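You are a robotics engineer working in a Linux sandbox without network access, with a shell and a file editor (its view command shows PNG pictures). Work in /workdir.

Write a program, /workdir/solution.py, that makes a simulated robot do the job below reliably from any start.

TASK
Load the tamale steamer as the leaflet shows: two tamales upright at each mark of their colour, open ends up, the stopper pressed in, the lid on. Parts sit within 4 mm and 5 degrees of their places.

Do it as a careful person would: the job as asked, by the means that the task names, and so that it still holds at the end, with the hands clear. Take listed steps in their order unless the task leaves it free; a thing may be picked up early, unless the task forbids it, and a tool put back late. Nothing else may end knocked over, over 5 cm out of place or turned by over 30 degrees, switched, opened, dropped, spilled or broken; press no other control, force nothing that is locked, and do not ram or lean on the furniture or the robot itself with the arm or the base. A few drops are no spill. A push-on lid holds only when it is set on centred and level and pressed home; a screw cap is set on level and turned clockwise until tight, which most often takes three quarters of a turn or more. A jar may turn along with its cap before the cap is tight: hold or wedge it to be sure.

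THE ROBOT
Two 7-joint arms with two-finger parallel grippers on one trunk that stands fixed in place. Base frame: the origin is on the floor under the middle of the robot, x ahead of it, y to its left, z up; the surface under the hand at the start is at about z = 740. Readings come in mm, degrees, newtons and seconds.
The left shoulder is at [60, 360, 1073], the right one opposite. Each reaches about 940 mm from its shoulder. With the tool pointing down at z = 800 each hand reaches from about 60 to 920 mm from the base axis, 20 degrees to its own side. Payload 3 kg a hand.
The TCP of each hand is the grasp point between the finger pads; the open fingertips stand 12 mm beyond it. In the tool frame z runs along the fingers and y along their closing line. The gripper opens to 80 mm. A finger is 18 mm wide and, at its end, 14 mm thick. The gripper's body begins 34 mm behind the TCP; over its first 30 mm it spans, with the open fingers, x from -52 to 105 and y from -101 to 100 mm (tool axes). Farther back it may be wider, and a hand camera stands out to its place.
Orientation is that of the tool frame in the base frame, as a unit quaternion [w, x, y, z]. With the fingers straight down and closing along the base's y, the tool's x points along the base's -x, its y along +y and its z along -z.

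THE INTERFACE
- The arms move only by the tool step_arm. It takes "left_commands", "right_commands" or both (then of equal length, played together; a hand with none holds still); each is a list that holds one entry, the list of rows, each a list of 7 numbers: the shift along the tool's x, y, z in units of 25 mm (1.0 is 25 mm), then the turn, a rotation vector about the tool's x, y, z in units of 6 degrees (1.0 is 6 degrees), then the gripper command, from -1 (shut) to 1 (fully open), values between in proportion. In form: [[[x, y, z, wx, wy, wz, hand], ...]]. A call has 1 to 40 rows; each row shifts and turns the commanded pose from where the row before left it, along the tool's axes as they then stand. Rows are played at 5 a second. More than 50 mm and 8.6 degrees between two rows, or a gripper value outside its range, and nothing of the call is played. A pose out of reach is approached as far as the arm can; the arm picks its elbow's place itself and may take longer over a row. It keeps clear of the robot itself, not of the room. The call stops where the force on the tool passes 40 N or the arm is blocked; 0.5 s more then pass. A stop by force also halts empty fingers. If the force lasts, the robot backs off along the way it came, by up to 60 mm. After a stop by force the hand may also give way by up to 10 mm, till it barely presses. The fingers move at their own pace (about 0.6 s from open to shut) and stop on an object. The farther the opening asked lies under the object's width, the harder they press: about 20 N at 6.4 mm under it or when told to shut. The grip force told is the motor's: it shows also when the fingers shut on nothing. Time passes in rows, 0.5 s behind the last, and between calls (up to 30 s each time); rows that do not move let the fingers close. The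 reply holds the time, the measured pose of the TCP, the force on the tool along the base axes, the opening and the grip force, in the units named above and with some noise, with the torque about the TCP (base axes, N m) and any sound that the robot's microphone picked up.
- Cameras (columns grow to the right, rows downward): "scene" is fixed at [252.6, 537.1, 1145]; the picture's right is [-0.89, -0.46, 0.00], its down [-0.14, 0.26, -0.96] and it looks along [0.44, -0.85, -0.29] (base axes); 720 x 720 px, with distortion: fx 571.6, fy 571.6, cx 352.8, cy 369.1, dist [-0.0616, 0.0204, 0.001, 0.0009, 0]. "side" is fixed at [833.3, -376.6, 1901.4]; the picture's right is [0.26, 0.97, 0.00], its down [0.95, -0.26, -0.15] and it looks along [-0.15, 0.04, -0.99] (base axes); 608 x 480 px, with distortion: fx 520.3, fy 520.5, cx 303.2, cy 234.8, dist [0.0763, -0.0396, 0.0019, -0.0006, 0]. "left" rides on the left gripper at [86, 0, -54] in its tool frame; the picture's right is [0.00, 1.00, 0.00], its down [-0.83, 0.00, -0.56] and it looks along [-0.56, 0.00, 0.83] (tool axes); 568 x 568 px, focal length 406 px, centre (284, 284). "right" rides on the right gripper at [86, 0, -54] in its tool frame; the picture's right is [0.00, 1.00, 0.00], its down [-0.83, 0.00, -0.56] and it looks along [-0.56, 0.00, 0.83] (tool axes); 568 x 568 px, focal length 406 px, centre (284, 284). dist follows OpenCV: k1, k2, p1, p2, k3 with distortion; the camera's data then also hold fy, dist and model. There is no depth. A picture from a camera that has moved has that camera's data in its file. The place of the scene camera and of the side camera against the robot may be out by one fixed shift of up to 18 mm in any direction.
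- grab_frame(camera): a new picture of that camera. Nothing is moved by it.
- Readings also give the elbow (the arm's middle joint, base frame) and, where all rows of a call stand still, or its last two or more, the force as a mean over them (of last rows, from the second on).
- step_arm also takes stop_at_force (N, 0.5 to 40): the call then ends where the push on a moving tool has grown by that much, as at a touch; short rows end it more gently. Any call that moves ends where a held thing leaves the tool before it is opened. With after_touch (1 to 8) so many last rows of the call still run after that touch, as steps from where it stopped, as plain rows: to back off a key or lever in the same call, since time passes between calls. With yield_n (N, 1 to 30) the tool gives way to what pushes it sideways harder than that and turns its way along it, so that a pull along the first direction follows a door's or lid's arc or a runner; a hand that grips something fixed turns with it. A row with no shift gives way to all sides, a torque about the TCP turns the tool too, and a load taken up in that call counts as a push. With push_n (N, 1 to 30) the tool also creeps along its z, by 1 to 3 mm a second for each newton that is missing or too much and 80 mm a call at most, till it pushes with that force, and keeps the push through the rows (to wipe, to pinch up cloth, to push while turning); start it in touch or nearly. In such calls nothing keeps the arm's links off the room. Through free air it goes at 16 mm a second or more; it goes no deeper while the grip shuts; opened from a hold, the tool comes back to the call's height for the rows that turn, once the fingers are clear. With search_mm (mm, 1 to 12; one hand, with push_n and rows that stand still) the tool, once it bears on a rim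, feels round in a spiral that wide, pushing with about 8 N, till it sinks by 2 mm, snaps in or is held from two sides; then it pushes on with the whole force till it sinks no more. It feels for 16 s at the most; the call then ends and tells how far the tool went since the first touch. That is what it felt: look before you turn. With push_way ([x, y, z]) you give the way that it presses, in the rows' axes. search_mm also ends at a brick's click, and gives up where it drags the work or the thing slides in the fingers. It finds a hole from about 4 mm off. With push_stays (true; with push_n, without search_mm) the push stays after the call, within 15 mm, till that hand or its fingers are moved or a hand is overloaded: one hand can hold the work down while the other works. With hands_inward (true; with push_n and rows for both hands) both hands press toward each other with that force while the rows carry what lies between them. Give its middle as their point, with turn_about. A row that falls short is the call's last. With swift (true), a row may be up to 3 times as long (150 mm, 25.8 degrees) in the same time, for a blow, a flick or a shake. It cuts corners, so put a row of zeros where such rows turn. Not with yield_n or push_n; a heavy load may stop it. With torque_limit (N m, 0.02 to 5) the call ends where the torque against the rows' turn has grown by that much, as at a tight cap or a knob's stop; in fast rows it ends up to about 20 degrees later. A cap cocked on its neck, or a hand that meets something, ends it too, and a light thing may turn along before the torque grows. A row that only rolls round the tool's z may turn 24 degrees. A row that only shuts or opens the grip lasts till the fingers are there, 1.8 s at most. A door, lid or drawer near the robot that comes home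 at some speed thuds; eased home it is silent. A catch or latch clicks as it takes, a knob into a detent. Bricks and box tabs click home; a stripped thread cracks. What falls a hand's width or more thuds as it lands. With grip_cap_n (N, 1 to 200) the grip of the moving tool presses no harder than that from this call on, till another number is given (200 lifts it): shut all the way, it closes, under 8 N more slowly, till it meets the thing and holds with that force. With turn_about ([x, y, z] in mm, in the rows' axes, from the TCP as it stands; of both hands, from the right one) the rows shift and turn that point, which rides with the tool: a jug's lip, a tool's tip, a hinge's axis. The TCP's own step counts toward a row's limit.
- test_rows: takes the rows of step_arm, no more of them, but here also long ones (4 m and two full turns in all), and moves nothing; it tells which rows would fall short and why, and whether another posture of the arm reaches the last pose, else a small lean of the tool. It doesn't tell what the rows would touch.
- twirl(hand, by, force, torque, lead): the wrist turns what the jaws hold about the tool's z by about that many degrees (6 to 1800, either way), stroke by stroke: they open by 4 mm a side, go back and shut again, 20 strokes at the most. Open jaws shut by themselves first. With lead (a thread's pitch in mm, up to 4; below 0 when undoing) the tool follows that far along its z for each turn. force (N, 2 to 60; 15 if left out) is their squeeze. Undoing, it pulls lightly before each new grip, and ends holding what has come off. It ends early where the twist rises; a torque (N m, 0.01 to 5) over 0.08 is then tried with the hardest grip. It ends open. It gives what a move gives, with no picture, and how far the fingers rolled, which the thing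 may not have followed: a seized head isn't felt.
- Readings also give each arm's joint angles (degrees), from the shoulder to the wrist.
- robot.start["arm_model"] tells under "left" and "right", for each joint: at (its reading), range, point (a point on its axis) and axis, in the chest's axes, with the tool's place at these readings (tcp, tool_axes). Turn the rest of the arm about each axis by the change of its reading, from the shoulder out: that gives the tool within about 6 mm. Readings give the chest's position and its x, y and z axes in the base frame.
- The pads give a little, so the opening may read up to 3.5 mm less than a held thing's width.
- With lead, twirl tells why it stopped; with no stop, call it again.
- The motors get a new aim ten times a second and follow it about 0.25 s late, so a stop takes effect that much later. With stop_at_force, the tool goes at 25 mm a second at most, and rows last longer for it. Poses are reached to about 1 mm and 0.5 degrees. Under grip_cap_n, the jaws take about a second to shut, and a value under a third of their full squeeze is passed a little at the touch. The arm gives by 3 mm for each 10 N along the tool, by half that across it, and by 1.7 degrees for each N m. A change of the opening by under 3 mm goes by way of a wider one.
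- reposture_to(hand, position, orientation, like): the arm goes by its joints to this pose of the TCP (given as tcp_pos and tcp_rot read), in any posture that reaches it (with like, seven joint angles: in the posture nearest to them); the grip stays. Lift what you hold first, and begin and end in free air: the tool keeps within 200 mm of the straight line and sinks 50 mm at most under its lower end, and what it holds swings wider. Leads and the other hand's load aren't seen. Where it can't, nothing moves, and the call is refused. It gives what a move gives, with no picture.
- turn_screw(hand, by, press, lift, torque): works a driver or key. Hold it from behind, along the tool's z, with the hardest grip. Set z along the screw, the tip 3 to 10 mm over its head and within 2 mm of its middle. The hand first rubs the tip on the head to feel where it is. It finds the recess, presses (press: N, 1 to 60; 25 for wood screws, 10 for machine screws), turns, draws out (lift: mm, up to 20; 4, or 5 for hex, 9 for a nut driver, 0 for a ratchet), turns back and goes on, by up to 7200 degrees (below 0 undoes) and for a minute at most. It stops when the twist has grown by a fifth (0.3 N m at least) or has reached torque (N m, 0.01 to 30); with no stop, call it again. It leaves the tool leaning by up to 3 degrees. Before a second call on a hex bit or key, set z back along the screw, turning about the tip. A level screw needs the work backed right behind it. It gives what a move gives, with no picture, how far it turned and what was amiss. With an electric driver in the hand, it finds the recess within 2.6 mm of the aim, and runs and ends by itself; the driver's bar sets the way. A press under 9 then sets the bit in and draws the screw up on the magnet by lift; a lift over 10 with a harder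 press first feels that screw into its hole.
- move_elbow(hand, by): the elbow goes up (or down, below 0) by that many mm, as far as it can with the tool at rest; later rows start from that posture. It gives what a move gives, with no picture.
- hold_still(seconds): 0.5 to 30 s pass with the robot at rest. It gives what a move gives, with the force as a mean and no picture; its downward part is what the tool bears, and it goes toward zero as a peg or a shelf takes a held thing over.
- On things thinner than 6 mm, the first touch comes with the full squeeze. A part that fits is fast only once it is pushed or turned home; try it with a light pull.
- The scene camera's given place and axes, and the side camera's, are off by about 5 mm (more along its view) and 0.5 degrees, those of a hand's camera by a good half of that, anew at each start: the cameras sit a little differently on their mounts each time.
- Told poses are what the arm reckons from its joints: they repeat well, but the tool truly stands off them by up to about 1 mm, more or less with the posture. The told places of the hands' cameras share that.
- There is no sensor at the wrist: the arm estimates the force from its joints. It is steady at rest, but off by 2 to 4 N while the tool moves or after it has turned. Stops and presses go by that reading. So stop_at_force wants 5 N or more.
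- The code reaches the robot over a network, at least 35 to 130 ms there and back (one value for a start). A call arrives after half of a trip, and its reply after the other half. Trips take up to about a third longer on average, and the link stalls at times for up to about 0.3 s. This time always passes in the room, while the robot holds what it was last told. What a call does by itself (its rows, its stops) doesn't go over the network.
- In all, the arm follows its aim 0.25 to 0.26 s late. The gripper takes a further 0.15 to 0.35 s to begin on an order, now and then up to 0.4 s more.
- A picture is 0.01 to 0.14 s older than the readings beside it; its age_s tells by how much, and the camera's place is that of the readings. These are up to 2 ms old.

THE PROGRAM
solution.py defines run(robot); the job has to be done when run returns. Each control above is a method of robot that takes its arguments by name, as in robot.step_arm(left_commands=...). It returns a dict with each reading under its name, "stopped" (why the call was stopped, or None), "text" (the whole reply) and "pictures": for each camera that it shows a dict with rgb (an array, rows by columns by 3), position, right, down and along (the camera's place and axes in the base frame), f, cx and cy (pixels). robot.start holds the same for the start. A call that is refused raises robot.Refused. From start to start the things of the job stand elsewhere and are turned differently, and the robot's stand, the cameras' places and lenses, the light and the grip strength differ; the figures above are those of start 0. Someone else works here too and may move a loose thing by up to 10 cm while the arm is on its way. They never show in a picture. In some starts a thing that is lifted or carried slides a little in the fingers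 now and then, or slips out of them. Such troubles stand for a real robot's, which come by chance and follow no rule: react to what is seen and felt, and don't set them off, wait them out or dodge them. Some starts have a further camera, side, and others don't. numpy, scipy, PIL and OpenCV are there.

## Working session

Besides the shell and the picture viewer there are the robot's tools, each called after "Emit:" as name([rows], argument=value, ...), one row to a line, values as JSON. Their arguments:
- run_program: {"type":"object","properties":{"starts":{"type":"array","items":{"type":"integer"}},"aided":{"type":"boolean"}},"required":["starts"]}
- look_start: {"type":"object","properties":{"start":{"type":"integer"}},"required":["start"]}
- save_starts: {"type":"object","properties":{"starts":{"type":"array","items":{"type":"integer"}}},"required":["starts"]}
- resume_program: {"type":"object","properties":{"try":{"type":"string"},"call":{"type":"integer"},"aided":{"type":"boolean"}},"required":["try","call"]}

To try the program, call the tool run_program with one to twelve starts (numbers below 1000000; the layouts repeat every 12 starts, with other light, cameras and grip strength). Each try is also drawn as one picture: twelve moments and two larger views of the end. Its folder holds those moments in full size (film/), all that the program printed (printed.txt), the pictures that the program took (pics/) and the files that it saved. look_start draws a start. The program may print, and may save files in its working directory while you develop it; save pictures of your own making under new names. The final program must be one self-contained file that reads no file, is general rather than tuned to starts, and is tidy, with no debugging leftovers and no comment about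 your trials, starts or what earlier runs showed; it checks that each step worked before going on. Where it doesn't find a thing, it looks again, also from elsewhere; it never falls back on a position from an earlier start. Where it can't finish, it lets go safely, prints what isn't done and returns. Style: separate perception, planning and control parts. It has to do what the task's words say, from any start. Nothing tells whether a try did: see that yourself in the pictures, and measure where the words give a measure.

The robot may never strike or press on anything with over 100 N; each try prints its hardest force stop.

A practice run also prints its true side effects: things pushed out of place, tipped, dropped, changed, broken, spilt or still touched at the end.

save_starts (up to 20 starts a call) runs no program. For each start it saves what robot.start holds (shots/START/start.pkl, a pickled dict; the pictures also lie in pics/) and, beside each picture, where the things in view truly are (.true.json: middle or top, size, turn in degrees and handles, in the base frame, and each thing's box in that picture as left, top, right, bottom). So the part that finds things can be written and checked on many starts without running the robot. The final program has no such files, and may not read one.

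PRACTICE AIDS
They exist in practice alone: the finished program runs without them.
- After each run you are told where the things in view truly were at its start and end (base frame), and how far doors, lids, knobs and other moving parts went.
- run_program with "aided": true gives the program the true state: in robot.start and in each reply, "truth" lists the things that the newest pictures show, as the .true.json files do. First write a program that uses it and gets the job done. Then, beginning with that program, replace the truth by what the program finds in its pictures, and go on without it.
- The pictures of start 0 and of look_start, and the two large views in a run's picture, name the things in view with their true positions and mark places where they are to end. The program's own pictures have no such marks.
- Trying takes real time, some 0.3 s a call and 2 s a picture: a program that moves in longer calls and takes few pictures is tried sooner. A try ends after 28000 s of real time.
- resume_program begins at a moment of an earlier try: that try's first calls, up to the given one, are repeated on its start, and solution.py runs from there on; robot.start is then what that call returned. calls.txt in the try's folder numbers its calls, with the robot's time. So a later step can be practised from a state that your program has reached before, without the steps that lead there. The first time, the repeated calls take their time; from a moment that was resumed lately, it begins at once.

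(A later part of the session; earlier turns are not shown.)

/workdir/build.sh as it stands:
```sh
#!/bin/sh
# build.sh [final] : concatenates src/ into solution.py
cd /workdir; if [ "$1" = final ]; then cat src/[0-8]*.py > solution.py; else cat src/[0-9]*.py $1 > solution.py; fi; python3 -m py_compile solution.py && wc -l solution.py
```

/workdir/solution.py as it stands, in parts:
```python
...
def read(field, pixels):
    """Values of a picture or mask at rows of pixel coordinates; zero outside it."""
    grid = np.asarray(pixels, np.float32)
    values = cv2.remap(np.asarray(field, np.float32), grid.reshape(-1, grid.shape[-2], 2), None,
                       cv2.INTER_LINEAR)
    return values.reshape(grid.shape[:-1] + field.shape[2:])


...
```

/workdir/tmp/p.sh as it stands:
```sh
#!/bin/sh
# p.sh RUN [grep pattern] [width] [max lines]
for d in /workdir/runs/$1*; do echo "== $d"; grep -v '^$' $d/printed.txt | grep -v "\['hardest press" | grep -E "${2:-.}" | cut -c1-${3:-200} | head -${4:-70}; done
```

Emit:
run_program(starts=[229,230,231,232,233,234,235,236,237,238,239,240], aided=true)

```text
start 229: the program ran to its end; ended at 1412 s after 739 calls; force stops 0; side effects: none; picture: runs/043_start229/film.png
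truly, at the start (base frame, mm): steaming rack middle [504.0, -83.0, 769.0], turned 166.0 degrees; wide divider middle [804.0, 153.0, 788.0], turned 12.0 degrees; narrow divider middle [794.0, 200.0, 788.0], turned 12.0 degrees; banana leaf tamale middle [616.0, -446.0, 760.0], turned -104.0 degrees; banana leaf tamale middle [721.0, -552.0, 760.0], turned -108.0 degrees; corn husk tamale middle [597.0, -514.0, 760.0], turned -105.0 degrees; corn husk tamale middle [559.0, -648.0, 760.0], turned -107.0 degrees; banana leaf tamale middle [578.0, -579.0, 760.0], turned -104.0 degrees; banana leaf tamale middle [683.0, -685.0, 760.0], turned -108.0 degrees; corn husk tamale middle [741.0, -483.0, 760.0], turned -105.0 degrees; corn husk tamale middle [703.0, -617.0, 760.0], turned -107.0 degrees; steamer lid middle [872.0, -7.0, 766.0], turned -93.0 degrees; filler stopper middle [476.0, -312.0, 754.0], turned 87.0 degrees; steamer pot middle [747.0, -240.0, 820.0], turned -90.0 degrees; tamale tray middle [649.0, -565.0, 746.0], turned -106.0 degrees
truly, at the end (base frame, mm): steaming rack middle [765.0, -241.0, 773.0], turned 177.0 degrees; wide divider middle [765.0, -240.0, 816.0], turned -90.0 degrees; narrow divider middle [765.0, -239.0, 816.0], turned -180.0 degrees; banana leaf tamale middle [708.0, -216.0, 828.0], turned 135.0 degrees; banana leaf tamale middle [824.0, -265.0, 828.0], turned 135.0 degrees; corn husk tamale middle [790.0, -183.0, 828.0], turned 45.0 degrees; corn husk tamale middle [741.0, -299.0, 828.0], turned -137.0 degrees; banana leaf tamale middle [741.0, -182.0, 828.0], turned 135.0 degrees; banana leaf tamale middle [790.0, -299.0, 828.0], turned 136.0 degrees; corn husk tamale middle [824.0, -216.0, 828.0], turned 44.0 degrees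; corn husk tamale middle [708.0, -265.0, 828.0], turned 45.0 degrees; steamer lid middle [765.0, -240.0, 918.0], turned -117.0 degrees; filler stopper middle [640.0, -241.0, 792.0], turned 28.0 degrees; crank nut middle [545.0, 380.0, 748.0], turned -90.0 degrees; mill crank middle [547.0, 493.0, 777.0], turned -87.0 degrees; corn hopper middle [650.0, 370.0, 767.0], turned -90.0 degrees

start 230: the program ran to its end; ended at 1203 s after 621 calls; force stops 0; side effects: none; picture: runs/043_start230/film.png
truly, at the start (base frame, mm): steaming rack middle [459.0, -214.0, 769.0], turned 179.0 degrees; wide divider middle [617.0, 116.0, 788.0], turned -36.0 degrees; narrow divider middle [645.0, 155.0, 788.0], turned -36.0 degrees; banana leaf tamale middle [539.0, -436.0, 760.0], turned -92.0 degrees; banana leaf tamale middle [663.0, -518.0, 760.0], turned -96.0 degrees; corn husk tamale middle [534.0, -506.0, 760.0], turned -93.0 degrees; corn husk tamale middle [524.0, -645.0, 760.0], turned -95.0 degrees; banana leaf tamale middle [529.0, -574.0, 760.0], turned -92.0 degrees; banana leaf tamale middle [653.0, -656.0, 760.0], turned -96.0 degrees; corn husk tamale middle [669.0, -446.0, 760.0], turned -93.0 degrees; corn husk tamale middle [659.0, -586.0, 760.0], turned -95.0 degrees; steamer lid middle [852.0, -1.0, 766.0], turned -89.0 degrees; filler stopper middle [551.0, -51.0, 754.0], turned 46.0 degrees; tamale tray middle [595.0, -546.0, 746.0], turned -94.0 degrees; cone strainer middle [160.0, -645.0, 765.0], turned -180.0 degrees; juice funnel middle [150.0, -795.0, 771.0], turned -180.0 degrees
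truly, at the end (base frame, mm): steaming rack middle [764.0, -241.0, 773.0], turned -170.0 degrees; wide divider middle [764.0, -239.0, 816.0], turned -90.0 degrees; narrow divider middle [765.0, -239.0, 816.0], turned -180.0 degrees; banana leaf tamale middle [707.0, -215.0, 828.0], turned 135.0 degrees; banana leaf tamale middle [741.0, -182.0, 828.0], turned 135.0 degrees; corn husk tamale middle [824.0, -214.0, 828.0], turned 44.0 degrees; corn husk tamale middle [707.0, -264.0, 828.0], turned 45.0 degrees; banana leaf tamale middle [824.0, -265.0, 828.0], turned 135.0 degrees; banana leaf tamale middle [790.0, -297.0, 828.0], turned 135.0 degrees; corn husk tamale middle [790.0, -182.0, 828.0], turned 45.0 degrees; corn husk tamale middle [742.0, -297.0, 828.0], turned 45.0 degrees; steamer lid middle [766.0, -239.0, 918.0], turned -114.0 degrees; filler stopper middle [639.0, -239.0, 792.0], turned 26.0 degrees; corn hopper middle [650.0, 370.0, 767.0], turned -90.0 degrees; tamale tray middle [595.0, -546.0, 746.0], turned -94.0 degrees

start 231: the program ran to its end; ended at 1298 s after 648 calls; force stops 0; side effects: none; picture: runs/043_start231/film.png
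truly, at the start (base frame, mm): steaming rack middle [656.0, 22.0, 769.0], turned -88.0 degrees; wide divider middle [696.0, 153.0, 788.0], turned -3.0 degrees; narrow divider middle [699.0, 201.0, 788.0], turned -3.0 degrees; banana leaf tamale middle [609.0, -452.0, 760.0], turned -100.0 degrees; banana leaf tamale middle [721.0, -551.0, 760.0], turned -104.0 degrees; corn husk tamale middle [595.0, -521.0, 760.0], turned -101.0 degrees; corn husk tamale middle [566.0, -657.0, 760.0], turned -103.0 degrees; banana leaf tamale middle [581.0, -587.0, 760.0], turned -100.0 degrees; banana leaf tamale middle [693.0, -686.0, 760.0], turned -104.0 degrees; corn husk tamale middle [736.0, -480.0, 760.0], turned -101.0 degrees; corn husk tamale middle [707.0, -617.0, 760.0], turned -103.0 degrees; steamer lid middle [872.0, -5.0, 766.0], turned -95.0 degrees; filler stopper middle [515.0, -203.0, 754.0], turned -104.0 degrees; divider holder middle [697.0, 177.0, 751.0], turned -3.0 degrees; cone strainer middle [160.0, -645.0, 765.0], turned -180.0 degrees
truly, at the end (base frame, mm): steaming rack middle [765.0, -240.0, 773.0], turned -79.0 degrees; wide divider middle [766.0, -239.0, 816.0], turned -90.0 degrees; narrow divider middle [766.0, -238.0, 816.0], turned 180.0 degrees; banana leaf tamale middle [708.0, -215.0, 828.0], turned 135.0 degrees; banana leaf tamale middle [824.0, -264.0, 828.0], turned 136.0 degrees; corn husk tamale middle [791.0, -180.0, 828.0], turned 45.0 degrees; corn husk tamale middle [708.0, -264.0, 828.0], turned 44.0 degrees; banana leaf tamale middle [742.0, -181.0, 828.0], turned 136.0 degrees; banana leaf tamale middle [790.0, -297.0, 828.0], turned 136.0 degrees; corn husk tamale middle [824.0, -215.0, 828.0], turned 45.0 degrees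; corn husk tamale middle [741.0, -297.0, 828.0], turned 44.0 degrees; steamer lid middle [766.0, -239.0, 918.0], turned -121.0 degrees; filler stopper middle [640.0, -238.0, 792.0], turned 175.0 degrees; corn hopper middle [650.0, 370.0, 767.0], turned -90.0 degrees

start 232: the program ran to its end; ended at 1390 s after 708 calls; force stops 0; side effects: none; picture: runs/043_start232/film.png
truly, at the start (base frame, mm): steaming rack middle [655.0, -5.0, 769.0], turned -90.0 degrees; wide divider middle [708.0, 138.0, 788.0], turned 16.0 degrees; narrow divider middle [695.0, 185.0, 788.0], turned 16.0 degrees; banana leaf tamale middle [595.0, -448.0, 760.0], turned -103.0 degrees; banana leaf tamale middle [702.0, -552.0, 760.0], turned -107.0 degrees; corn husk tamale middle [577.0, -516.0, 760.0], turned -104.0 degrees; corn husk tamale middle [542.0, -651.0, 760.0], turned -106.0 degrees; banana leaf tamale middle [560.0, -582.0, 760.0], turned -103.0 degrees; banana leaf tamale middle [667.0, -685.0, 760.0], turned -107.0 degrees; corn husk tamale middle [721.0, -482.0, 760.0], turned -104.0 degrees; corn husk tamale middle [685.0, -618.0, 760.0], turned -106.0 degrees; steamer lid middle [891.0, -18.0, 766.0], turned -89.0 degrees; filler stopper middle [584.0, -160.0, 754.0], turned 157.0 degrees; tamale tray middle [630.0, -566.0, 746.0], turned -105.0 degrees; mill crank middle [547.0, 493.0, 777.0], turned -87.0 degrees; crank nut middle [545.0, 380.0, 748.0], turned -90.0 degrees
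truly, at the end (base frame, mm): steaming rack middle [765.0, -240.0, 773.0], turned -80.0 degrees; wide divider middle [766.0, -238.0, 816.0], turned -90.0 degrees; narrow divider middle [766.0, -239.0, 816.0], turned -180.0 degrees; banana leaf tamale middle [708.0, -214.0, 828.0], turned 135.0 degrees; banana leaf tamale middle [825.0, -264.0, 828.0], turned 135.0 degrees; corn husk tamale middle [789.0, -182.0, 828.0], turned 46.0 degrees; corn husk tamale middle [708.0, -264.0, 828.0], turned 46.0 degrees; banana leaf tamale middle [741.0, -181.0, 828.0], turned 135.0 degrees; banana leaf tamale middle [790.0, -297.0, 828.0], turned 136.0 degrees; corn husk tamale middle [824.0, -213.0, 828.0], turned 46.0 degrees; corn husk tamale middle [741.0, -296.0, 828.0], turned 45.0 degrees; steamer lid middle [766.0, -239.0, 918.0], turned -95.0 degrees; filler stopper middle [640.0, -239.0, 792.0], turned 158.0 degrees; crank nut middle [545.0, 380.0, 748.0], turned -90.0 degrees; mill crank middle [547.0, 493.0, 777.0], turned -87.0 degrees; corn hopper middle [650.0, 370.0, 767.0], turned -90.0 degrees

start 233: the program ran to its end; ended at 1539 s after 761 calls; force stops 0; side effects: none; picture: runs/043_start233/film.png
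truly, at the start (base frame, mm): steaming rack middle [538.0, 71.0, 769.0], turned 43.0 degrees; wide divider middle [785.0, 145.0, 788.0], turned -1.0 degrees; narrow divider middle [786.0, 193.0, 788.0], turned -1.0 degrees; banana leaf tamale middle [611.0, -485.0, 760.0], turned -85.0 degrees; banana leaf tamale middle [745.0, -552.0, 760.0], turned -89.0 degrees; corn husk tamale middle [615.0, -555.0, 760.0], turned -86.0 degrees; corn husk tamale middle [621.0, -694.0, 760.0], turned -88.0 degrees; banana leaf tamale middle [618.0, -623.0, 760.0], turned -85.0 degrees; banana leaf tamale middle [751.0, -689.0, 760.0], turned -89.0 degrees; corn husk tamale middle [741.0, -480.0, 760.0], turned -86.0 degrees; corn husk tamale middle [748.0, -620.0, 760.0], turned -88.0 degrees; steamer lid middle [881.0, -14.0, 766.0], turned -92.0 degrees; filler stopper middle [545.0, -223.0, 754.0], turned 56.0 degrees
truly, at the end (base frame, mm): steaming rack middle [767.0, -241.0, 773.0], turned 119.0 degrees; wide divider middle [766.0, -240.0, 816.0], turned -90.0 degrees; narrow divider middle [766.0, -240.0, 816.0], turned 0.0 degrees; banana leaf tamale middle [708.0, -216.0, 828.0], turned 135.0 degrees; banana leaf tamale middle [744.0, -184.0, 828.0], turned 135.0 degrees; corn husk tamale middle [825.0, -216.0, 828.0], turned 45.0 degrees; corn husk tamale middle [709.0, -265.0, 828.0], turned 45.0 degrees; banana leaf tamale middle [825.0, -264.0, 828.0], turned 136.0 degrees; banana leaf tamale middle [790.0, -298.0, 828.0], turned 135.0 degrees; corn husk tamale middle [792.0, -183.0, 828.0], turned 45.0 degrees; corn husk tamale middle [742.0, -298.0, 828.0], turned 45.0 degrees; steamer lid middle [767.0, -240.0, 918.0], turned -98.0 degrees; filler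 stopper middle [641.0, -240.0, 792.0], turned -24.0 degrees; crank nut middle [545.0, 380.0, 748.0], turned -90.0 degrees; mill crank middle [547.0, 493.0, 777.0], turned -87.0 degrees; corn hopper middle [650.0, 370.0, 767.0], turned -90.0 degrees

start 234: the program ran to its end; ended at 1680 s after 841 calls; force stops 0; side effects: none; picture: runs/043_start234/film.png
truly, at the start (base frame, mm): steaming rack middle [441.0, -23.0, 769.0], turned 9.0 degrees; wide divider middle [777.0, 141.0, 788.0], turned -5.0 degrees; narrow divider middle [781.0, 189.0, 788.0], turned -5.0 degrees; banana leaf tamale middle [621.0, -455.0, 760.0], turned -115.0 degrees; banana leaf tamale middle [704.0, -579.0, 760.0], turned -119.0 degrees; corn husk tamale middle [589.0, -517.0, 760.0], turned -116.0 degrees; corn husk tamale middle [526.0, -642.0, 760.0], turned -118.0 degrees; banana leaf tamale middle [559.0, -578.0, 760.0], turned -115.0 degrees; banana leaf tamale middle [642.0, -702.0, 760.0], turned -119.0 degrees; corn husk tamale middle [737.0, -515.0, 760.0], turned -116.0 degrees; corn husk tamale middle [673.0, -639.0, 760.0], turned -118.0 degrees; steamer lid middle [833.0, 1.0, 766.0], turned -88.0 degrees; filler stopper middle [548.0, -209.0, 754.0], turned 165.0 degrees; steamer pot middle [747.0, -240.0, 820.0], turned -90.0 degrees; tamale tray middle [630.0, -578.0, 746.0], turned -117.0 degrees
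truly, at the end (base frame, mm): steaming rack middle [765.0, -242.0, 773.0], turned 19.0 degrees; wide divider middle [767.0, -239.0, 816.0], turned -90.0 degrees; narrow divider middle [766.0, -239.0, 816.0], turned -180.0 degrees; banana leaf tamale middle [708.0, -214.0, 828.0], turned 135.0 degrees; banana leaf tamale middle [826.0, -265.0, 828.0], turned -45.0 degrees; corn husk tamale middle [792.0, -182.0, 828.0], turned 46.0 degrees; corn husk tamale middle [742.0, -299.0, 828.0], turned 45.0 degrees; banana leaf tamale middle [743.0, -184.0, 828.0], turned 135.0 degrees; banana leaf tamale middle [790.0, -298.0, 828.0], turned 135.0 degrees; corn husk tamale middle [825.0, -215.0, 828.0], turned 45.0 degrees; corn husk tamale middle [709.0, -265.0, 828.0], turned 45.0 degrees; steamer lid middle [767.0, -240.0, 918.0], turned -116.0 degrees; filler stopper middle [641.0, -240.0, 792.0], turned 85.0 degrees; crank nut middle [545.0, 380.0, 748.0], turned -90.0 degrees; mill crank middle [547.0, 493.0, 777.0], turned -87.0 degrees; corn hopper middle [650.0, 370.0, 767.0], turned -90.0 degrees

start 235: the program ran to its end; ended at 1352 s after 697 calls; force stops 0; side effects: none; picture: runs/043_start235/film.png
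truly, at the start (base frame, mm): steaming rack middle [655.0, -5.0, 769.0], turned -90.0 degrees; wide divider middle [660.0, 131.0, 788.0], turned 12.0 degrees; narrow divider middle [650.0, 178.0, 788.0], turned 12.0 degrees; banana leaf tamale middle [574.0, -448.0, 760.0], turned -82.0 degrees; banana leaf tamale middle [710.0, -507.0, 760.0], turned -86.0 degrees; corn husk tamale middle [581.0, -517.0, 760.0], turned -83.0 degrees; corn husk tamale middle [594.0, -657.0, 760.0], turned -85.0 degrees; banana leaf tamale middle [587.0, -585.0, 760.0], turned -82.0 degrees; banana leaf tamale middle [724.0, -645.0, 760.0], turned -86.0 degrees; corn husk tamale middle [703.0, -436.0, 760.0], turned -83.0 degrees; corn husk tamale middle [717.0, -575.0, 760.0], turned -85.0 degrees; steamer lid middle [878.0, 7.0, 766.0], turned -88.0 degrees; filler stopper middle [525.0, -73.0, 754.0], turned -61.0 degrees; tamale tray middle [648.0, -546.0, 746.0], turned -84.0 degrees; divider holder middle [655.0, 154.0, 751.0], turned 12.0 degrees; steamer pot middle [747.0, -240.0, 820.0], turned -90.0 degrees
truly, at the end (base frame, mm): steaming rack middle [765.0, -240.0, 773.0], turned -80.0 degrees; wide divider middle [765.0, -240.0, 816.0], turned -90.0 degrees; narrow divider middle [764.0, -240.0, 816.0], turned -180.0 degrees; banana leaf tamale middle [709.0, -215.0, 828.0], turned 135.0 degrees; banana leaf tamale middle [741.0, -181.0, 828.0], turned 135.0 degrees; corn husk tamale middle [822.0, -215.0, 828.0], turned 45.0 degrees; corn husk tamale middle [707.0, -265.0, 828.0], turned 46.0 degrees; banana leaf tamale middle [824.0, -264.0, 828.0], turned 136.0 degrees; banana leaf tamale middle [790.0, -297.0, 828.0], turned 135.0 degrees; corn husk tamale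 middle [789.0, -181.0, 828.0], turned 45.0 degrees; corn husk tamale middle [741.0, -299.0, 828.0], turned 45.0 degrees; steamer lid middle [765.0, -240.0, 918.0], turned -114.0 degrees; filler stopper middle [639.0, -240.0, 792.0], turned -163.0 degrees; crank nut middle [545.0, 380.0, 748.0], turned -90.0 degrees; mill crank middle [547.0, 493.0, 777.0], turned -87.0 degrees; corn hopper middle [650.0, 370.0, 767.0], turned -90.0 degrees

start 236: the program ran to its end; ended at 1318 s after 695 calls; force stops 0; side effects: none; picture: runs/043_start236/film.png
truly, at the start (base frame, mm): steaming rack middle [655.0, -5.0, 769.0], turned -90.0 degrees; wide divider middle [678.0, 140.0, 788.0], turned 14.0 degrees; narrow divider middle [666.0, 186.0, 788.0], turned 14.0 degrees; banana leaf tamale middle [568.0, -472.0, 760.0], turned -76.0 degrees; banana leaf tamale middle [710.0, -517.0, 760.0], turned -80.0 degrees; corn husk tamale middle [582.0, -541.0, 760.0], turned -77.0 degrees; corn husk tamale middle [610.0, -678.0, 760.0], turned -79.0 degrees; banana leaf tamale middle [596.0, -607.0, 760.0], turned -76.0 degrees; banana leaf tamale middle [738.0, -652.0, 760.0], turned -80.0 degrees; corn husk tamale middle [696.0, -447.0, 760.0], turned -77.0 degrees; corn husk tamale middle [724.0, -584.0, 760.0], turned -79.0 degrees; steamer lid middle [870.0, -16.0, 766.0], turned -89.0 degrees; filler stopper middle [516.0, -189.0, 754.0], turned 64.0 degrees; tamale tray middle [652.0, -562.0, 746.0], turned -78.0 degrees; cone strainer middle [160.0, -645.0, 765.0], turned -180.0 degrees
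truly, at the end (base frame, mm): steaming rack middle [765.0, -240.0, 773.0], turned -80.0 degrees; wide divider middle [765.0, -239.0, 816.0], turned -90.0 degrees; narrow divider middle [765.0, -240.0, 816.0], turned -180.0 degrees; banana leaf tamale middle [708.0, -215.0, 828.0], turned 137.0 degrees; banana leaf tamale middle [741.0, -182.0, 828.0], turned 135.0 degrees; corn husk tamale middle [824.0, -215.0, 828.0], turned 45.0 degrees; corn husk tamale middle [708.0, -265.0, 828.0], turned 45.0 degrees; banana leaf tamale middle [824.0, -264.0, 828.0], turned 136.0 degrees; banana leaf tamale middle [790.0, -299.0, 828.0], turned 136.0 degrees; corn husk tamale middle [791.0, -182.0, 828.0], turned 45.0 degrees; corn husk tamale middle [741.0, -298.0, 828.0], turned 45.0 degrees; steamer lid middle [766.0, -240.0, 918.0], turned -99.0 degrees; filler stopper middle [640.0, -240.0, 792.0], turned -16.0 degrees; crank nut middle [545.0, 380.0, 748.0], turned -90.0 degrees; mill crank middle [547.0, 493.0, 777.0], turned -87.0 degrees; corn hopper middle [650.0, 370.0, 767.0], turned -90.0 degrees

start 237: the program ran to its end; ended at 1256 s after 658 calls; force stops 0; side effects: none; picture: runs/043_start237/film.png
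truly, at the start (base frame, mm): steaming rack middle [396.0, -89.0, 769.0], turned -1.0 degrees; wide divider middle [818.0, 134.0, 788.0], turned 9.0 degrees; narrow divider middle [811.0, 181.0, 788.0], turned 9.0 degrees; banana leaf tamale middle [613.0, -451.0, 760.0], turned -102.0 degrees; banana leaf tamale middle [721.0, -552.0, 760.0], turned -106.0 degrees; corn husk tamale middle [596.0, -518.0, 760.0], turned -103.0 degrees; corn husk tamale middle [562.0, -654.0, 760.0], turned -105.0 degrees; banana leaf tamale middle [580.0, -584.0, 760.0], turned -102.0 degrees; banana leaf tamale middle [688.0, -686.0, 760.0], turned -106.0 degrees; corn husk tamale middle [739.0, -483.0, 760.0], turned -103.0 degrees; corn husk tamale middle [705.0, -618.0, 760.0], turned -105.0 degrees; steamer lid middle [875.0, -20.0, 766.0], turned -90.0 degrees; filler stopper middle [589.0, -360.0, 754.0], turned 59.0 degrees; cone strainer middle [160.0, -645.0, 765.0], turned -180.0 degrees
truly, at the end (base frame, mm): steaming rack middle [765.0, -240.0, 773.0], turned 10.0 degrees; wide divider middle [766.0, -239.0, 816.0], turned -90.0 degrees; narrow divider middle [765.0, -240.0, 816.0], turned 180.0 degrees; banana leaf tamale middle [708.0, -215.0, 828.0], turned 135.0 degrees; banana leaf tamale middle [824.0, -264.0, 828.0], turned 135.0 degrees; corn husk tamale middle [790.0, -182.0, 828.0], turned 45.0 degrees; corn husk tamale middle [708.0, -264.0, 828.0], turned 45.0 degrees; banana leaf tamale middle [741.0, -181.0, 828.0], turned 135.0 degrees; banana leaf tamale middle [790.0, -297.0, 828.0], turned 135.0 degrees; corn husk tamale middle [824.0, -215.0, 828.0], turned 44.0 degrees; corn husk tamale middle [742.0, -298.0, 828.0], turned 45.0 degrees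; steamer lid middle [766.0, -239.0, 918.0], turned -87.0 degrees; filler stopper middle [640.0, -239.0, 792.0], turned 115.0 degrees; crank nut middle [545.0, 380.0, 748.0], turned -90.0 degrees; mill crank middle [547.0, 493.0, 777.0], turned -87.0 degrees; corn hopper middle [650.0, 370.0, 767.0], turned -90.0 degrees

start 238: the program ran to its end; ended at 1223 s after 632 calls; force stops 0; side effects: none; picture: runs/043_start238/film.png
truly, at the start (base frame, mm): steaming rack middle [434.0, -112.0, 769.0], turned -22.0 degrees; wide divider middle [789.0, 161.0, 788.0], turned 25.0 degrees; narrow divider middle [769.0, 205.0, 788.0], turned 25.0 degrees; banana leaf tamale middle [610.0, -431.0, 760.0], turned -87.0 degrees; banana leaf tamale middle [741.0, -502.0, 760.0], turned -91.0 degrees; corn husk tamale middle [611.0, -501.0, 760.0], turned -88.0 degrees; corn husk tamale middle [613.0, -641.0, 760.0], turned -90.0 degrees; banana leaf tamale middle [612.0, -569.0, 760.0], turned -87.0 degrees; banana leaf tamale middle [743.0, -640.0, 760.0], turned -91.0 degrees; corn husk tamale middle [740.0, -430.0, 760.0], turned -88.0 degrees; corn husk tamale middle [742.0, -570.0, 760.0], turned -90.0 degrees; steamer lid middle [861.0, -11.0, 766.0], turned -86.0 degrees; filler stopper middle [586.0, -175.0, 754.0], turned 82.0 degrees; steamer pot middle [747.0, -240.0, 820.0], turned -90.0 degrees; cone strainer middle [160.0, -645.0, 765.0], turned -180.0 degrees
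truly, at the end (base frame, mm): steaming rack middle [764.0, -240.0, 773.0], turned -12.0 degrees; wide divider middle [766.0, -240.0, 816.0], turned -90.0 degrees; narrow divider middle [765.0, -239.0, 816.0], turned 180.0 degrees; banana leaf tamale middle [707.0, -215.0, 828.0], turned 135.0 degrees; banana leaf tamale middle [741.0, -182.0, 828.0], turned 135.0 degrees; corn husk tamale middle [823.0, -216.0, 828.0], turned 45.0 degrees; corn husk tamale middle [708.0, -264.0, 828.0], turned 45.0 degrees; banana leaf tamale middle [825.0, -265.0, 828.0], turned 136.0 degrees; banana leaf tamale middle [790.0, -299.0, 828.0], turned 135.0 degrees; corn husk tamale middle [791.0, -181.0, 828.0], turned 45.0 degrees; corn husk tamale middle [741.0, -298.0, 828.0], turned 45.0 degrees; steamer lid middle [765.0, -239.0, 918.0], turned -94.0 degrees; filler stopper middle [639.0, -240.0, 792.0], turned 41.0 degrees; crank nut middle [545.0, 380.0, 748.0], turned -90.0 degrees; mill crank middle [547.0, 493.0, 777.0], turned -87.0 degrees; corn hopper middle [650.0, 370.0, 767.0], turned -90.0 degrees

start 239: the program ran to its end; ended at 1448 s after 732 calls; force stops 0; side effects: none; picture: runs/043_start239/film.png
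truly, at the start (base frame, mm): steaming rack middle [655.0, -5.0, 769.0], turned -90.0 degrees; wide divider middle [742.0, 133.0, 788.0], turned 8.0 degrees; narrow divider middle [735.0, 180.0, 788.0], turned 8.0 degrees; banana leaf tamale middle [622.0, -456.0, 760.0], turned -94.0 degrees; banana leaf tamale middle [744.0, -541.0, 760.0], turned -98.0 degrees; corn husk tamale middle [615.0, -525.0, 760.0], turned -95.0 degrees; corn husk tamale middle [601.0, -664.0, 760.0], turned -97.0 degrees; banana leaf tamale middle [609.0, -593.0, 760.0], turned -94.0 degrees; banana leaf tamale middle [731.0, -678.0, 760.0], turned -98.0 degrees; corn husk tamale middle [752.0, -469.0, 760.0], turned -95.0 degrees; corn husk tamale middle [738.0, -609.0, 760.0], turned -97.0 degrees; steamer lid middle [875.0, -20.0, 766.0], turned -90.0 degrees; filler stopper middle [457.0, -172.0, 754.0], turned 35.0 degrees; mill crank middle [547.0, 493.0, 777.0], turned -87.0 degrees; crank nut middle [545.0, 380.0, 748.0], turned -90.0 degrees; bearing bush middle [610.0, 495.0, 751.0], turned -90.0 degrees
truly, at the end (base frame, mm): steaming rack middle [765.0, -240.0, 773.0], turned -40.0 degrees; wide divider middle [767.0, -239.0, 816.0], turned -90.0 degrees; narrow divider middle [766.0, -239.0, 816.0], turned -180.0 degrees; banana leaf tamale middle [708.0, -215.0, 828.0], turned 136.0 degrees; banana leaf tamale middle [742.0, -182.0, 828.0], turned -45.0 degrees; corn husk tamale middle [791.0, -182.0, 828.0], turned 46.0 degrees; corn husk tamale middle [709.0, -264.0, 828.0], turned 44.0 degrees; banana leaf tamale middle [825.0, -264.0, 828.0], turned 136.0 degrees; banana leaf tamale middle [791.0, -298.0, 828.0], turned 135.0 degrees; corn husk tamale middle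 [824.0, -215.0, 828.0], turned 45.0 degrees; corn husk tamale middle [742.0, -297.0, 828.0], turned 45.0 degrees; steamer lid middle [766.0, -239.0, 918.0], turned -95.0 degrees; filler stopper middle [640.0, -240.0, 792.0], turned -45.0 degrees; crank nut middle [545.0, 380.0, 748.0], turned -90.0 degrees; mill crank middle [547.0, 493.0, 777.0], turned -87.0 degrees; corn hopper middle [650.0, 370.0, 767.0], turned -90.0 degrees

start 240: the program ran to its end; ended at 1299 s after 657 calls; force stops 0; side effects: none; picture: runs/043_start240/film.png
truly, at the start (base frame, mm): steaming rack middle [652.0, -23.0, 769.0], turned -86.0 degrees; wide divider middle [744.0, 98.0, 788.0], turned 2.0 degrees; narrow divider middle [742.0, 146.0, 788.0], turned 2.0 degrees; banana leaf tamale middle [611.0, -501.0, 760.0], turned -107.0 degrees; banana leaf tamale middle [711.0, -613.0, 760.0], turned -111.0 degrees; corn husk tamale middle [589.0, -568.0, 760.0], turned -108.0 degrees; corn husk tamale middle [543.0, -700.0, 760.0], turned -110.0 degrees; banana leaf tamale middle [566.0, -632.0, 760.0], turned -107.0 degrees; banana leaf tamale middle [666.0, -743.0, 760.0], turned -111.0 degrees; corn husk tamale middle [734.0, -545.0, 760.0], turned -108.0 degrees; corn husk tamale middle [688.0, -677.0, 760.0], turned -110.0 degrees; steamer lid middle [897.0, -59.0, 766.0], turned -92.0 degrees; filler stopper middle [481.0, -144.0, 754.0], turned 4.0 degrees; tamale tray middle [638.0, -622.0, 746.0], turned -109.0 degrees
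truly, at the end (base frame, mm): steaming rack middle [766.0, -290.0, 773.0], turned -76.0 degrees; wide divider middle [766.0, -290.0, 816.0], turned -90.0 degrees; narrow divider middle [766.0, -289.0, 816.0], turned -180.0 degrees; banana leaf tamale middle [708.0, -265.0, 828.0], turned 136.0 degrees; banana leaf tamale middle [824.0, -314.0, 828.0], turned 135.0 degrees; corn husk tamale middle [790.0, -232.0, 828.0], turned 45.0 degrees; corn husk tamale middle [742.0, -348.0, 828.0], turned 45.0 degrees; banana leaf tamale middle [740.0, -231.0, 828.0], turned 136.0 degrees; banana leaf tamale middle [790.0, -347.0, 828.0], turned 135.0 degrees; corn husk tamale middle [824.0, -265.0, 828.0], turned 45.0 degrees; corn husk tamale middle [709.0, -314.0, 828.0], turned 45.0 degrees; steamer lid middle [765.0, -290.0, 918.0], turned 145.0 degrees; filler stopper middle [640.0, -290.0, 792.0], turned -70.0 degrees; crank nut middle [545.0, 330.0, 748.0], turned -90.0 degrees; corn hopper middle [650.0, 320.0, 767.0], turned -90.0 degrees
```

```bash
cd /workdir/tmp; ./p.sh 043 "^Load|^The|^Not|^Look|leant|search|False|Error|askew|neighb" 150 14
```

```text
== /workdir/runs/043_start229
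Loading the banana leaf tamale: it slipped out of the right hand.
Loading the corn husk tamale: the fingers met something on their way down.
Loading the corn husk tamale: it slipped out of the right hand.
Loading the corn husk tamale: it slipped out of the right hand.
The steamer is loaded.
== /workdir/runs/043_start230
The steamer is loaded.
== /workdir/runs/043_start231
The steamer is loaded.
== /workdir/runs/043_start232
Loading the banana leaf tamale: it slipped out of the right hand.
Loading the banana leaf tamale: it slipped out of the right hand.
Loading the corn husk tamale: it slipped out of the right hand.
Loading the lid: it slipped out of the left hand.
The steamer is loaded.
== /workdir/runs/043_start233
Loading the rack: it slipped out of the right hand.
  [54 112] judge rack False [-0.1 -0.2  7. ] [-0.  -0.3 -0. ] sup 0.89 pot [ 766.7 -241.3  741.8] -0.3  0.3 ERR [ 54.9 -72.2 170.4] (49.0 0)
Loading the narrow divider: it slipped out of the left hand.
Loading the corn husk tamale: it slipped out of the right hand.
Loading the corn husk tamale: it slipped out of the right hand.
Loading the corn husk tamale: it slipped out of the right hand.
  [501 988] askew 60 0.89 (array([ 550.8, -284.8,  756.8]), 90)
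Loading the corn husk tamale: it slipped out of the right hand.
Loading the corn husk tamale: it slipped out of the right hand.
The steamer is loaded.
== /workdir/runs/043_start234
Loading the banana leaf tamale: it slipped out of the right hand.
Loading the banana leaf tamale: it slipped out of the right hand.
  [316 610] judge banana False [-2.9  3.   0. ] [ 0.   0.  -5.9] sup 0.24 pot [ 765.7 -239.3  740.2] -0.1  0.0 ERR [-22.3  37.5 127.1] (135.0 0)
Loading the banana leaf tamale: the fingers met something on their way down.
  [329 643] judge banana False [-2.7  3.3  0. ] [ 0.   0.  -7.4] sup 0.24 pot [ 765.6 -239.6  740.3] -0.1  90.0 err [-0.6 -0.8 -0.7] (96.0 90)
Loading the banana leaf tamale: the fingers met something on their way down.
  [339 667] judge banana False [-8.   1.6  0. ] [ 0.   0.  -3.3] sup 0.23 pot [ 765.6 -239.5  740.1] -0.1  90.0 err [ 0.1 -1.  -1.8] (96.0 90)
Loading the banana leaf tamale: it slipped out of the right hand.
Loading the corn husk tamale: it slipped out of the right hand.
Loading the corn husk tamale: it slipped out of the right hand.
Loading the corn husk tamale: it slipped out of the right hand.
Loading the corn husk tamale: it slipped out of the right hand.
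Loading the corn husk tamale: it slipped out of the right hand.
Loading the corn husk tamale: it slipped out of the right hand.
== /workdir/runs/043_start235
Loading the banana leaf tamale: it slipped out of the right hand.
Loading the banana leaf tamale: it slipped out of the right hand.
  [315 599] judge banana False [-7.1  1.6  0. ] [0.  0.  2.8] sup 0.25 pot [ 764.7 -239.5  741. ] 0.1  0.4 ERR [-72.   68.9 122.4] (135.0 0)
Loading the corn husk tamale: it slipped out of the right hand.
The steamer is loaded.
== /workdir/runs/043_start236
Loading the corn husk tamale: it slipped out of the right hand.
Loading the corn husk tamale: it slipped out of the right hand.
Loading the corn husk tamale: it slipped out of the right hand.
Loading the lid: it slipped out of the right hand.
The steamer is loaded.
== /workdir/runs/043_start237
The steamer is loaded.
== /workdir/runs/043_start238
The steamer is loaded.
== /workdir/runs/043_start239
Loading the rack: the fingers closed to 0 mm, not on the rack.
Loading the banana leaf tamale: it slipped out of the right hand.
Loading the banana leaf tamale: it slipped out of the right hand.
The steamer is loaded.
== /workdir/runs/043_start240
Loading the stopper: the fingers closed to 0 mm, not on the stopper.
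Loading the banana leaf tamale: it slipped out of the right hand.
Loading the lid: the right hand fell short of its aim.
The steamer is loaded.
```

```bash
cd /workdir/runs; for s in 232 240; do grep -v '^$' 043_start$s/printed.txt | sed -n '/STEP lid/,$p' | cut -c1-330; done; grep -v '^$' 043_start234/printed.txt | tail -3 | cut -c1-200; grep -B3 -A3 "met something" 043_start229/printed.txt 042_start216/printed.txt | cut -c26-200
```

```text
  [635 1227] STEP lid 12 
  [639 1236] drag lid [890.9 -17.5 765.6] yaw 1 tilt 0.0 err [-0.1  0.5 -0.4] (-89.0 0)
  [662 1300] !! step_arm left [831.0, -11.1, 836.3] [0.6, -0.8, 1.0] [ 21.  65.   7.  61.  10.  27. -31.] ['stopped in row 4 (left hand): the held thing left the tool; the commanded pose is now the measured one']
Loading the lid: it slipped out of the left hand.
  [669 1314] locate lid [830.8 -10.9 766.5] yaw 0 tilt 0.0 err [-1.2  0.1  0.5] (-90.0 0) score 1.00
  [685 1349] locate lid [501.4 -60.2 766.3] yaw -16 tilt 0.3 err [-0.6  0.8  0.3] (-105.0 0) score 1.00
  [697 1368] grip lid [ 764.7 -237.7  948.2] yaw -7 tilt 0.2 err [-0.3  0.3 -0.8] (-96.0 0) [-0.4  0.3 47.1] sup 0.86
  [700 1377] !! step_arm right [766.3, -238.9, 938.6] [-0.5, -0.2, -0.7]  []
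  [706 1385] judge lid True [ 0.6 -0.5  0.2] [0.1 0.  0. ] sup 0.97 pot [ 765.5 -238.4  741.1] 0.0  0.1 err [0.1 0.1 0.3] (-95.0 0)
The steamer is loaded.
  [596 1156] STEP lid 12 
  [600 1165] drag lid [897.2 -59.6 765.5] yaw -2 tilt 0.0 err [ 0.2 -0.6 -0.5] (-92.0 0)
  [623 1233] !! step_arm right [794.8, -36.6, 940.9] [0.4, -1.1, -1.9] [ 21.  69.  10.  29.  -9.  83. 101.] ['right hand out of reach, approached as far as the arm can: row 5 (row 5: the arm is stretched; short by 35.0 m']
Loading the lid: the right hand fell short of its aim.
  [625 1235] !! step_arm right [792.7, -37.0, 960.5] [0.6, -0.9, -1.6] [ 21.  68.   9.  27.  -8.  85. 100.] ['right hand out of reach, approached as far as the arm can: row 3 (row 3: the arm is stretched; short by 11.0 m']
  [636 1262] locate lid [500.  -59.6 765.7] yaw -130 tilt 0.0 err [-0.   0.4 -0.3] (135.0 0) score 0.99
  [644 1277] grip lid [ 767.  -288.1  949. ] yaw -120 tilt 0.2 err [-0.   0.9 -1. ] (145.0 0) [-0.9  0.3 46.5] sup 0.79
  [650 1288] !! step_arm right [765.8, -290.4, 937.5] [-2.0, -0.7, 0.8]  []
  [656 1296] judge lid True [-0.3 -1.2 -0.1] [-0.1  0.1  0. ] sup 0.97 pot [ 765.6 -289.3  740.6] 0.1  0.1 err [ 0.3 -0.5 -0.5] (145.0 0)
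The steamer is loaded.
  [833 1667] !! step_arm right [766.4, -240.5, 937.0] [-0.4, -1.8, 0.3]  []
  [839 1676] judge lid True [ 0.5 -1.2 -0.1] [-0.1  0.1 -0. ] sup 0.98 pot [ 766.2 -239.5  740.2] -0.1  0.2 err [-0.2 -0.7 -0.9] (-116.0 0)
The steamer is loaded.
  [379 701] judge banana True [ 0.3 -1.5  0. ] [0.  0.  2.5] sup 0.97 pot [ 765.1 -239.   740.8] 0.2  0.0 err [-0.1  1.   0.8] (135.0 0)
  [379 701] STEP corn husk tamale 10 
  [385 717] felt [ 596.7 -512.8  785.6] left 17.2 yaw -15 pitch 0 open 54
Loading the corn husk tamale: the fingers met something on their way down.
  [394 733] locate corn h [ 584.  -565.8  761.4] yaw -106 tilt 90.0 err [-0.   0.2  1.4] (-106.0 90) score 0.92
  [407 758] locate corn h [500.  -60.  757.1] yaw -30 tilt 89.8 err [0.  0.  1.1] (-30.0 90) score 0.92
  [422 794] locate corn h [498.9 -59.4 793.9] yaw 65 tilt 0.4 err [-0.1  0.6  1.9] (65.0 0) score 0.89

  [459 879] judge corn h True [0.2 1.3 0. ] [ 0.   0.  -0.7] sup 0.94 pot [ 763.7 -287.7  741.3] 0.1  0.0 err [-0.8  2.3  1.3] (44.0 0)
  [459 879] STEP corn husk tamale 8 
  [465 895] felt [ 735.1 -543.4  787.2] left 19.1 yaw -18 pitch 0 open 54
Loading the corn husk tamale: the fingers met something on their way down.
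  [473 911] locate corn h [ 684.2 -580.8  761.8] yaw -105 tilt 90.0 err [0.2 1.2 1.8] (-106.0 90) score 0.95
  [489 944] locate corn h [499.7 -59.4 757.1] yaw -30 tilt 89.9 err [-1.3  0.6  1.1] (-30.0 90) score 0.94
  [506 982] locate corn h [498.6 -61.  793.8] yaw 66 tilt 0.2 err [-1.4  0.   1.8] (65.0 0) score 0.90
```

```bash
cd /workdir; ./build.sh final; cp solution.py tmp/good_044.py; cp -r src tmp/src_good_044; grep -nE "truth|open\(|pickle|DEV|TODO|debug|trial|earlier|start [0-9]" solution.py; grep -n "print(" solution.py; awk 'length>110' solution.py | wc -l; python3 - <<'EOF'
import ast,re,collections
s=open('solution.py').read(); t=ast.parse(s)
names=[n.name for n in ast.walk(t) if isinstance(n,(ast.FunctionDef,ast.ClassDef))]+[x.id for n in t.body if isinstance(n,ast.Assign) for x in ast.walk(n.targets[0]) if isinstance(x,ast.Name)]+[a.asname or a.name for n in t.body if isinstance(n,(ast.Import,ast.ImportFrom)) for a in n.names]
print('unused:',[n for n in names if len(re.findall(r'\b'+n+r'\b',s))<2 and not n.startswith('__')])
EOF
```

```text
2097 solution.py
1839:                print(f"Looking round: {trouble}.")
1851:                print(f"Loading the {thing.part.name}: {trouble}.")
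2097:    print(f"Not in place: {', '.join(undone)}." if undone else "The steamer is loaded.")
0
unused: []
```

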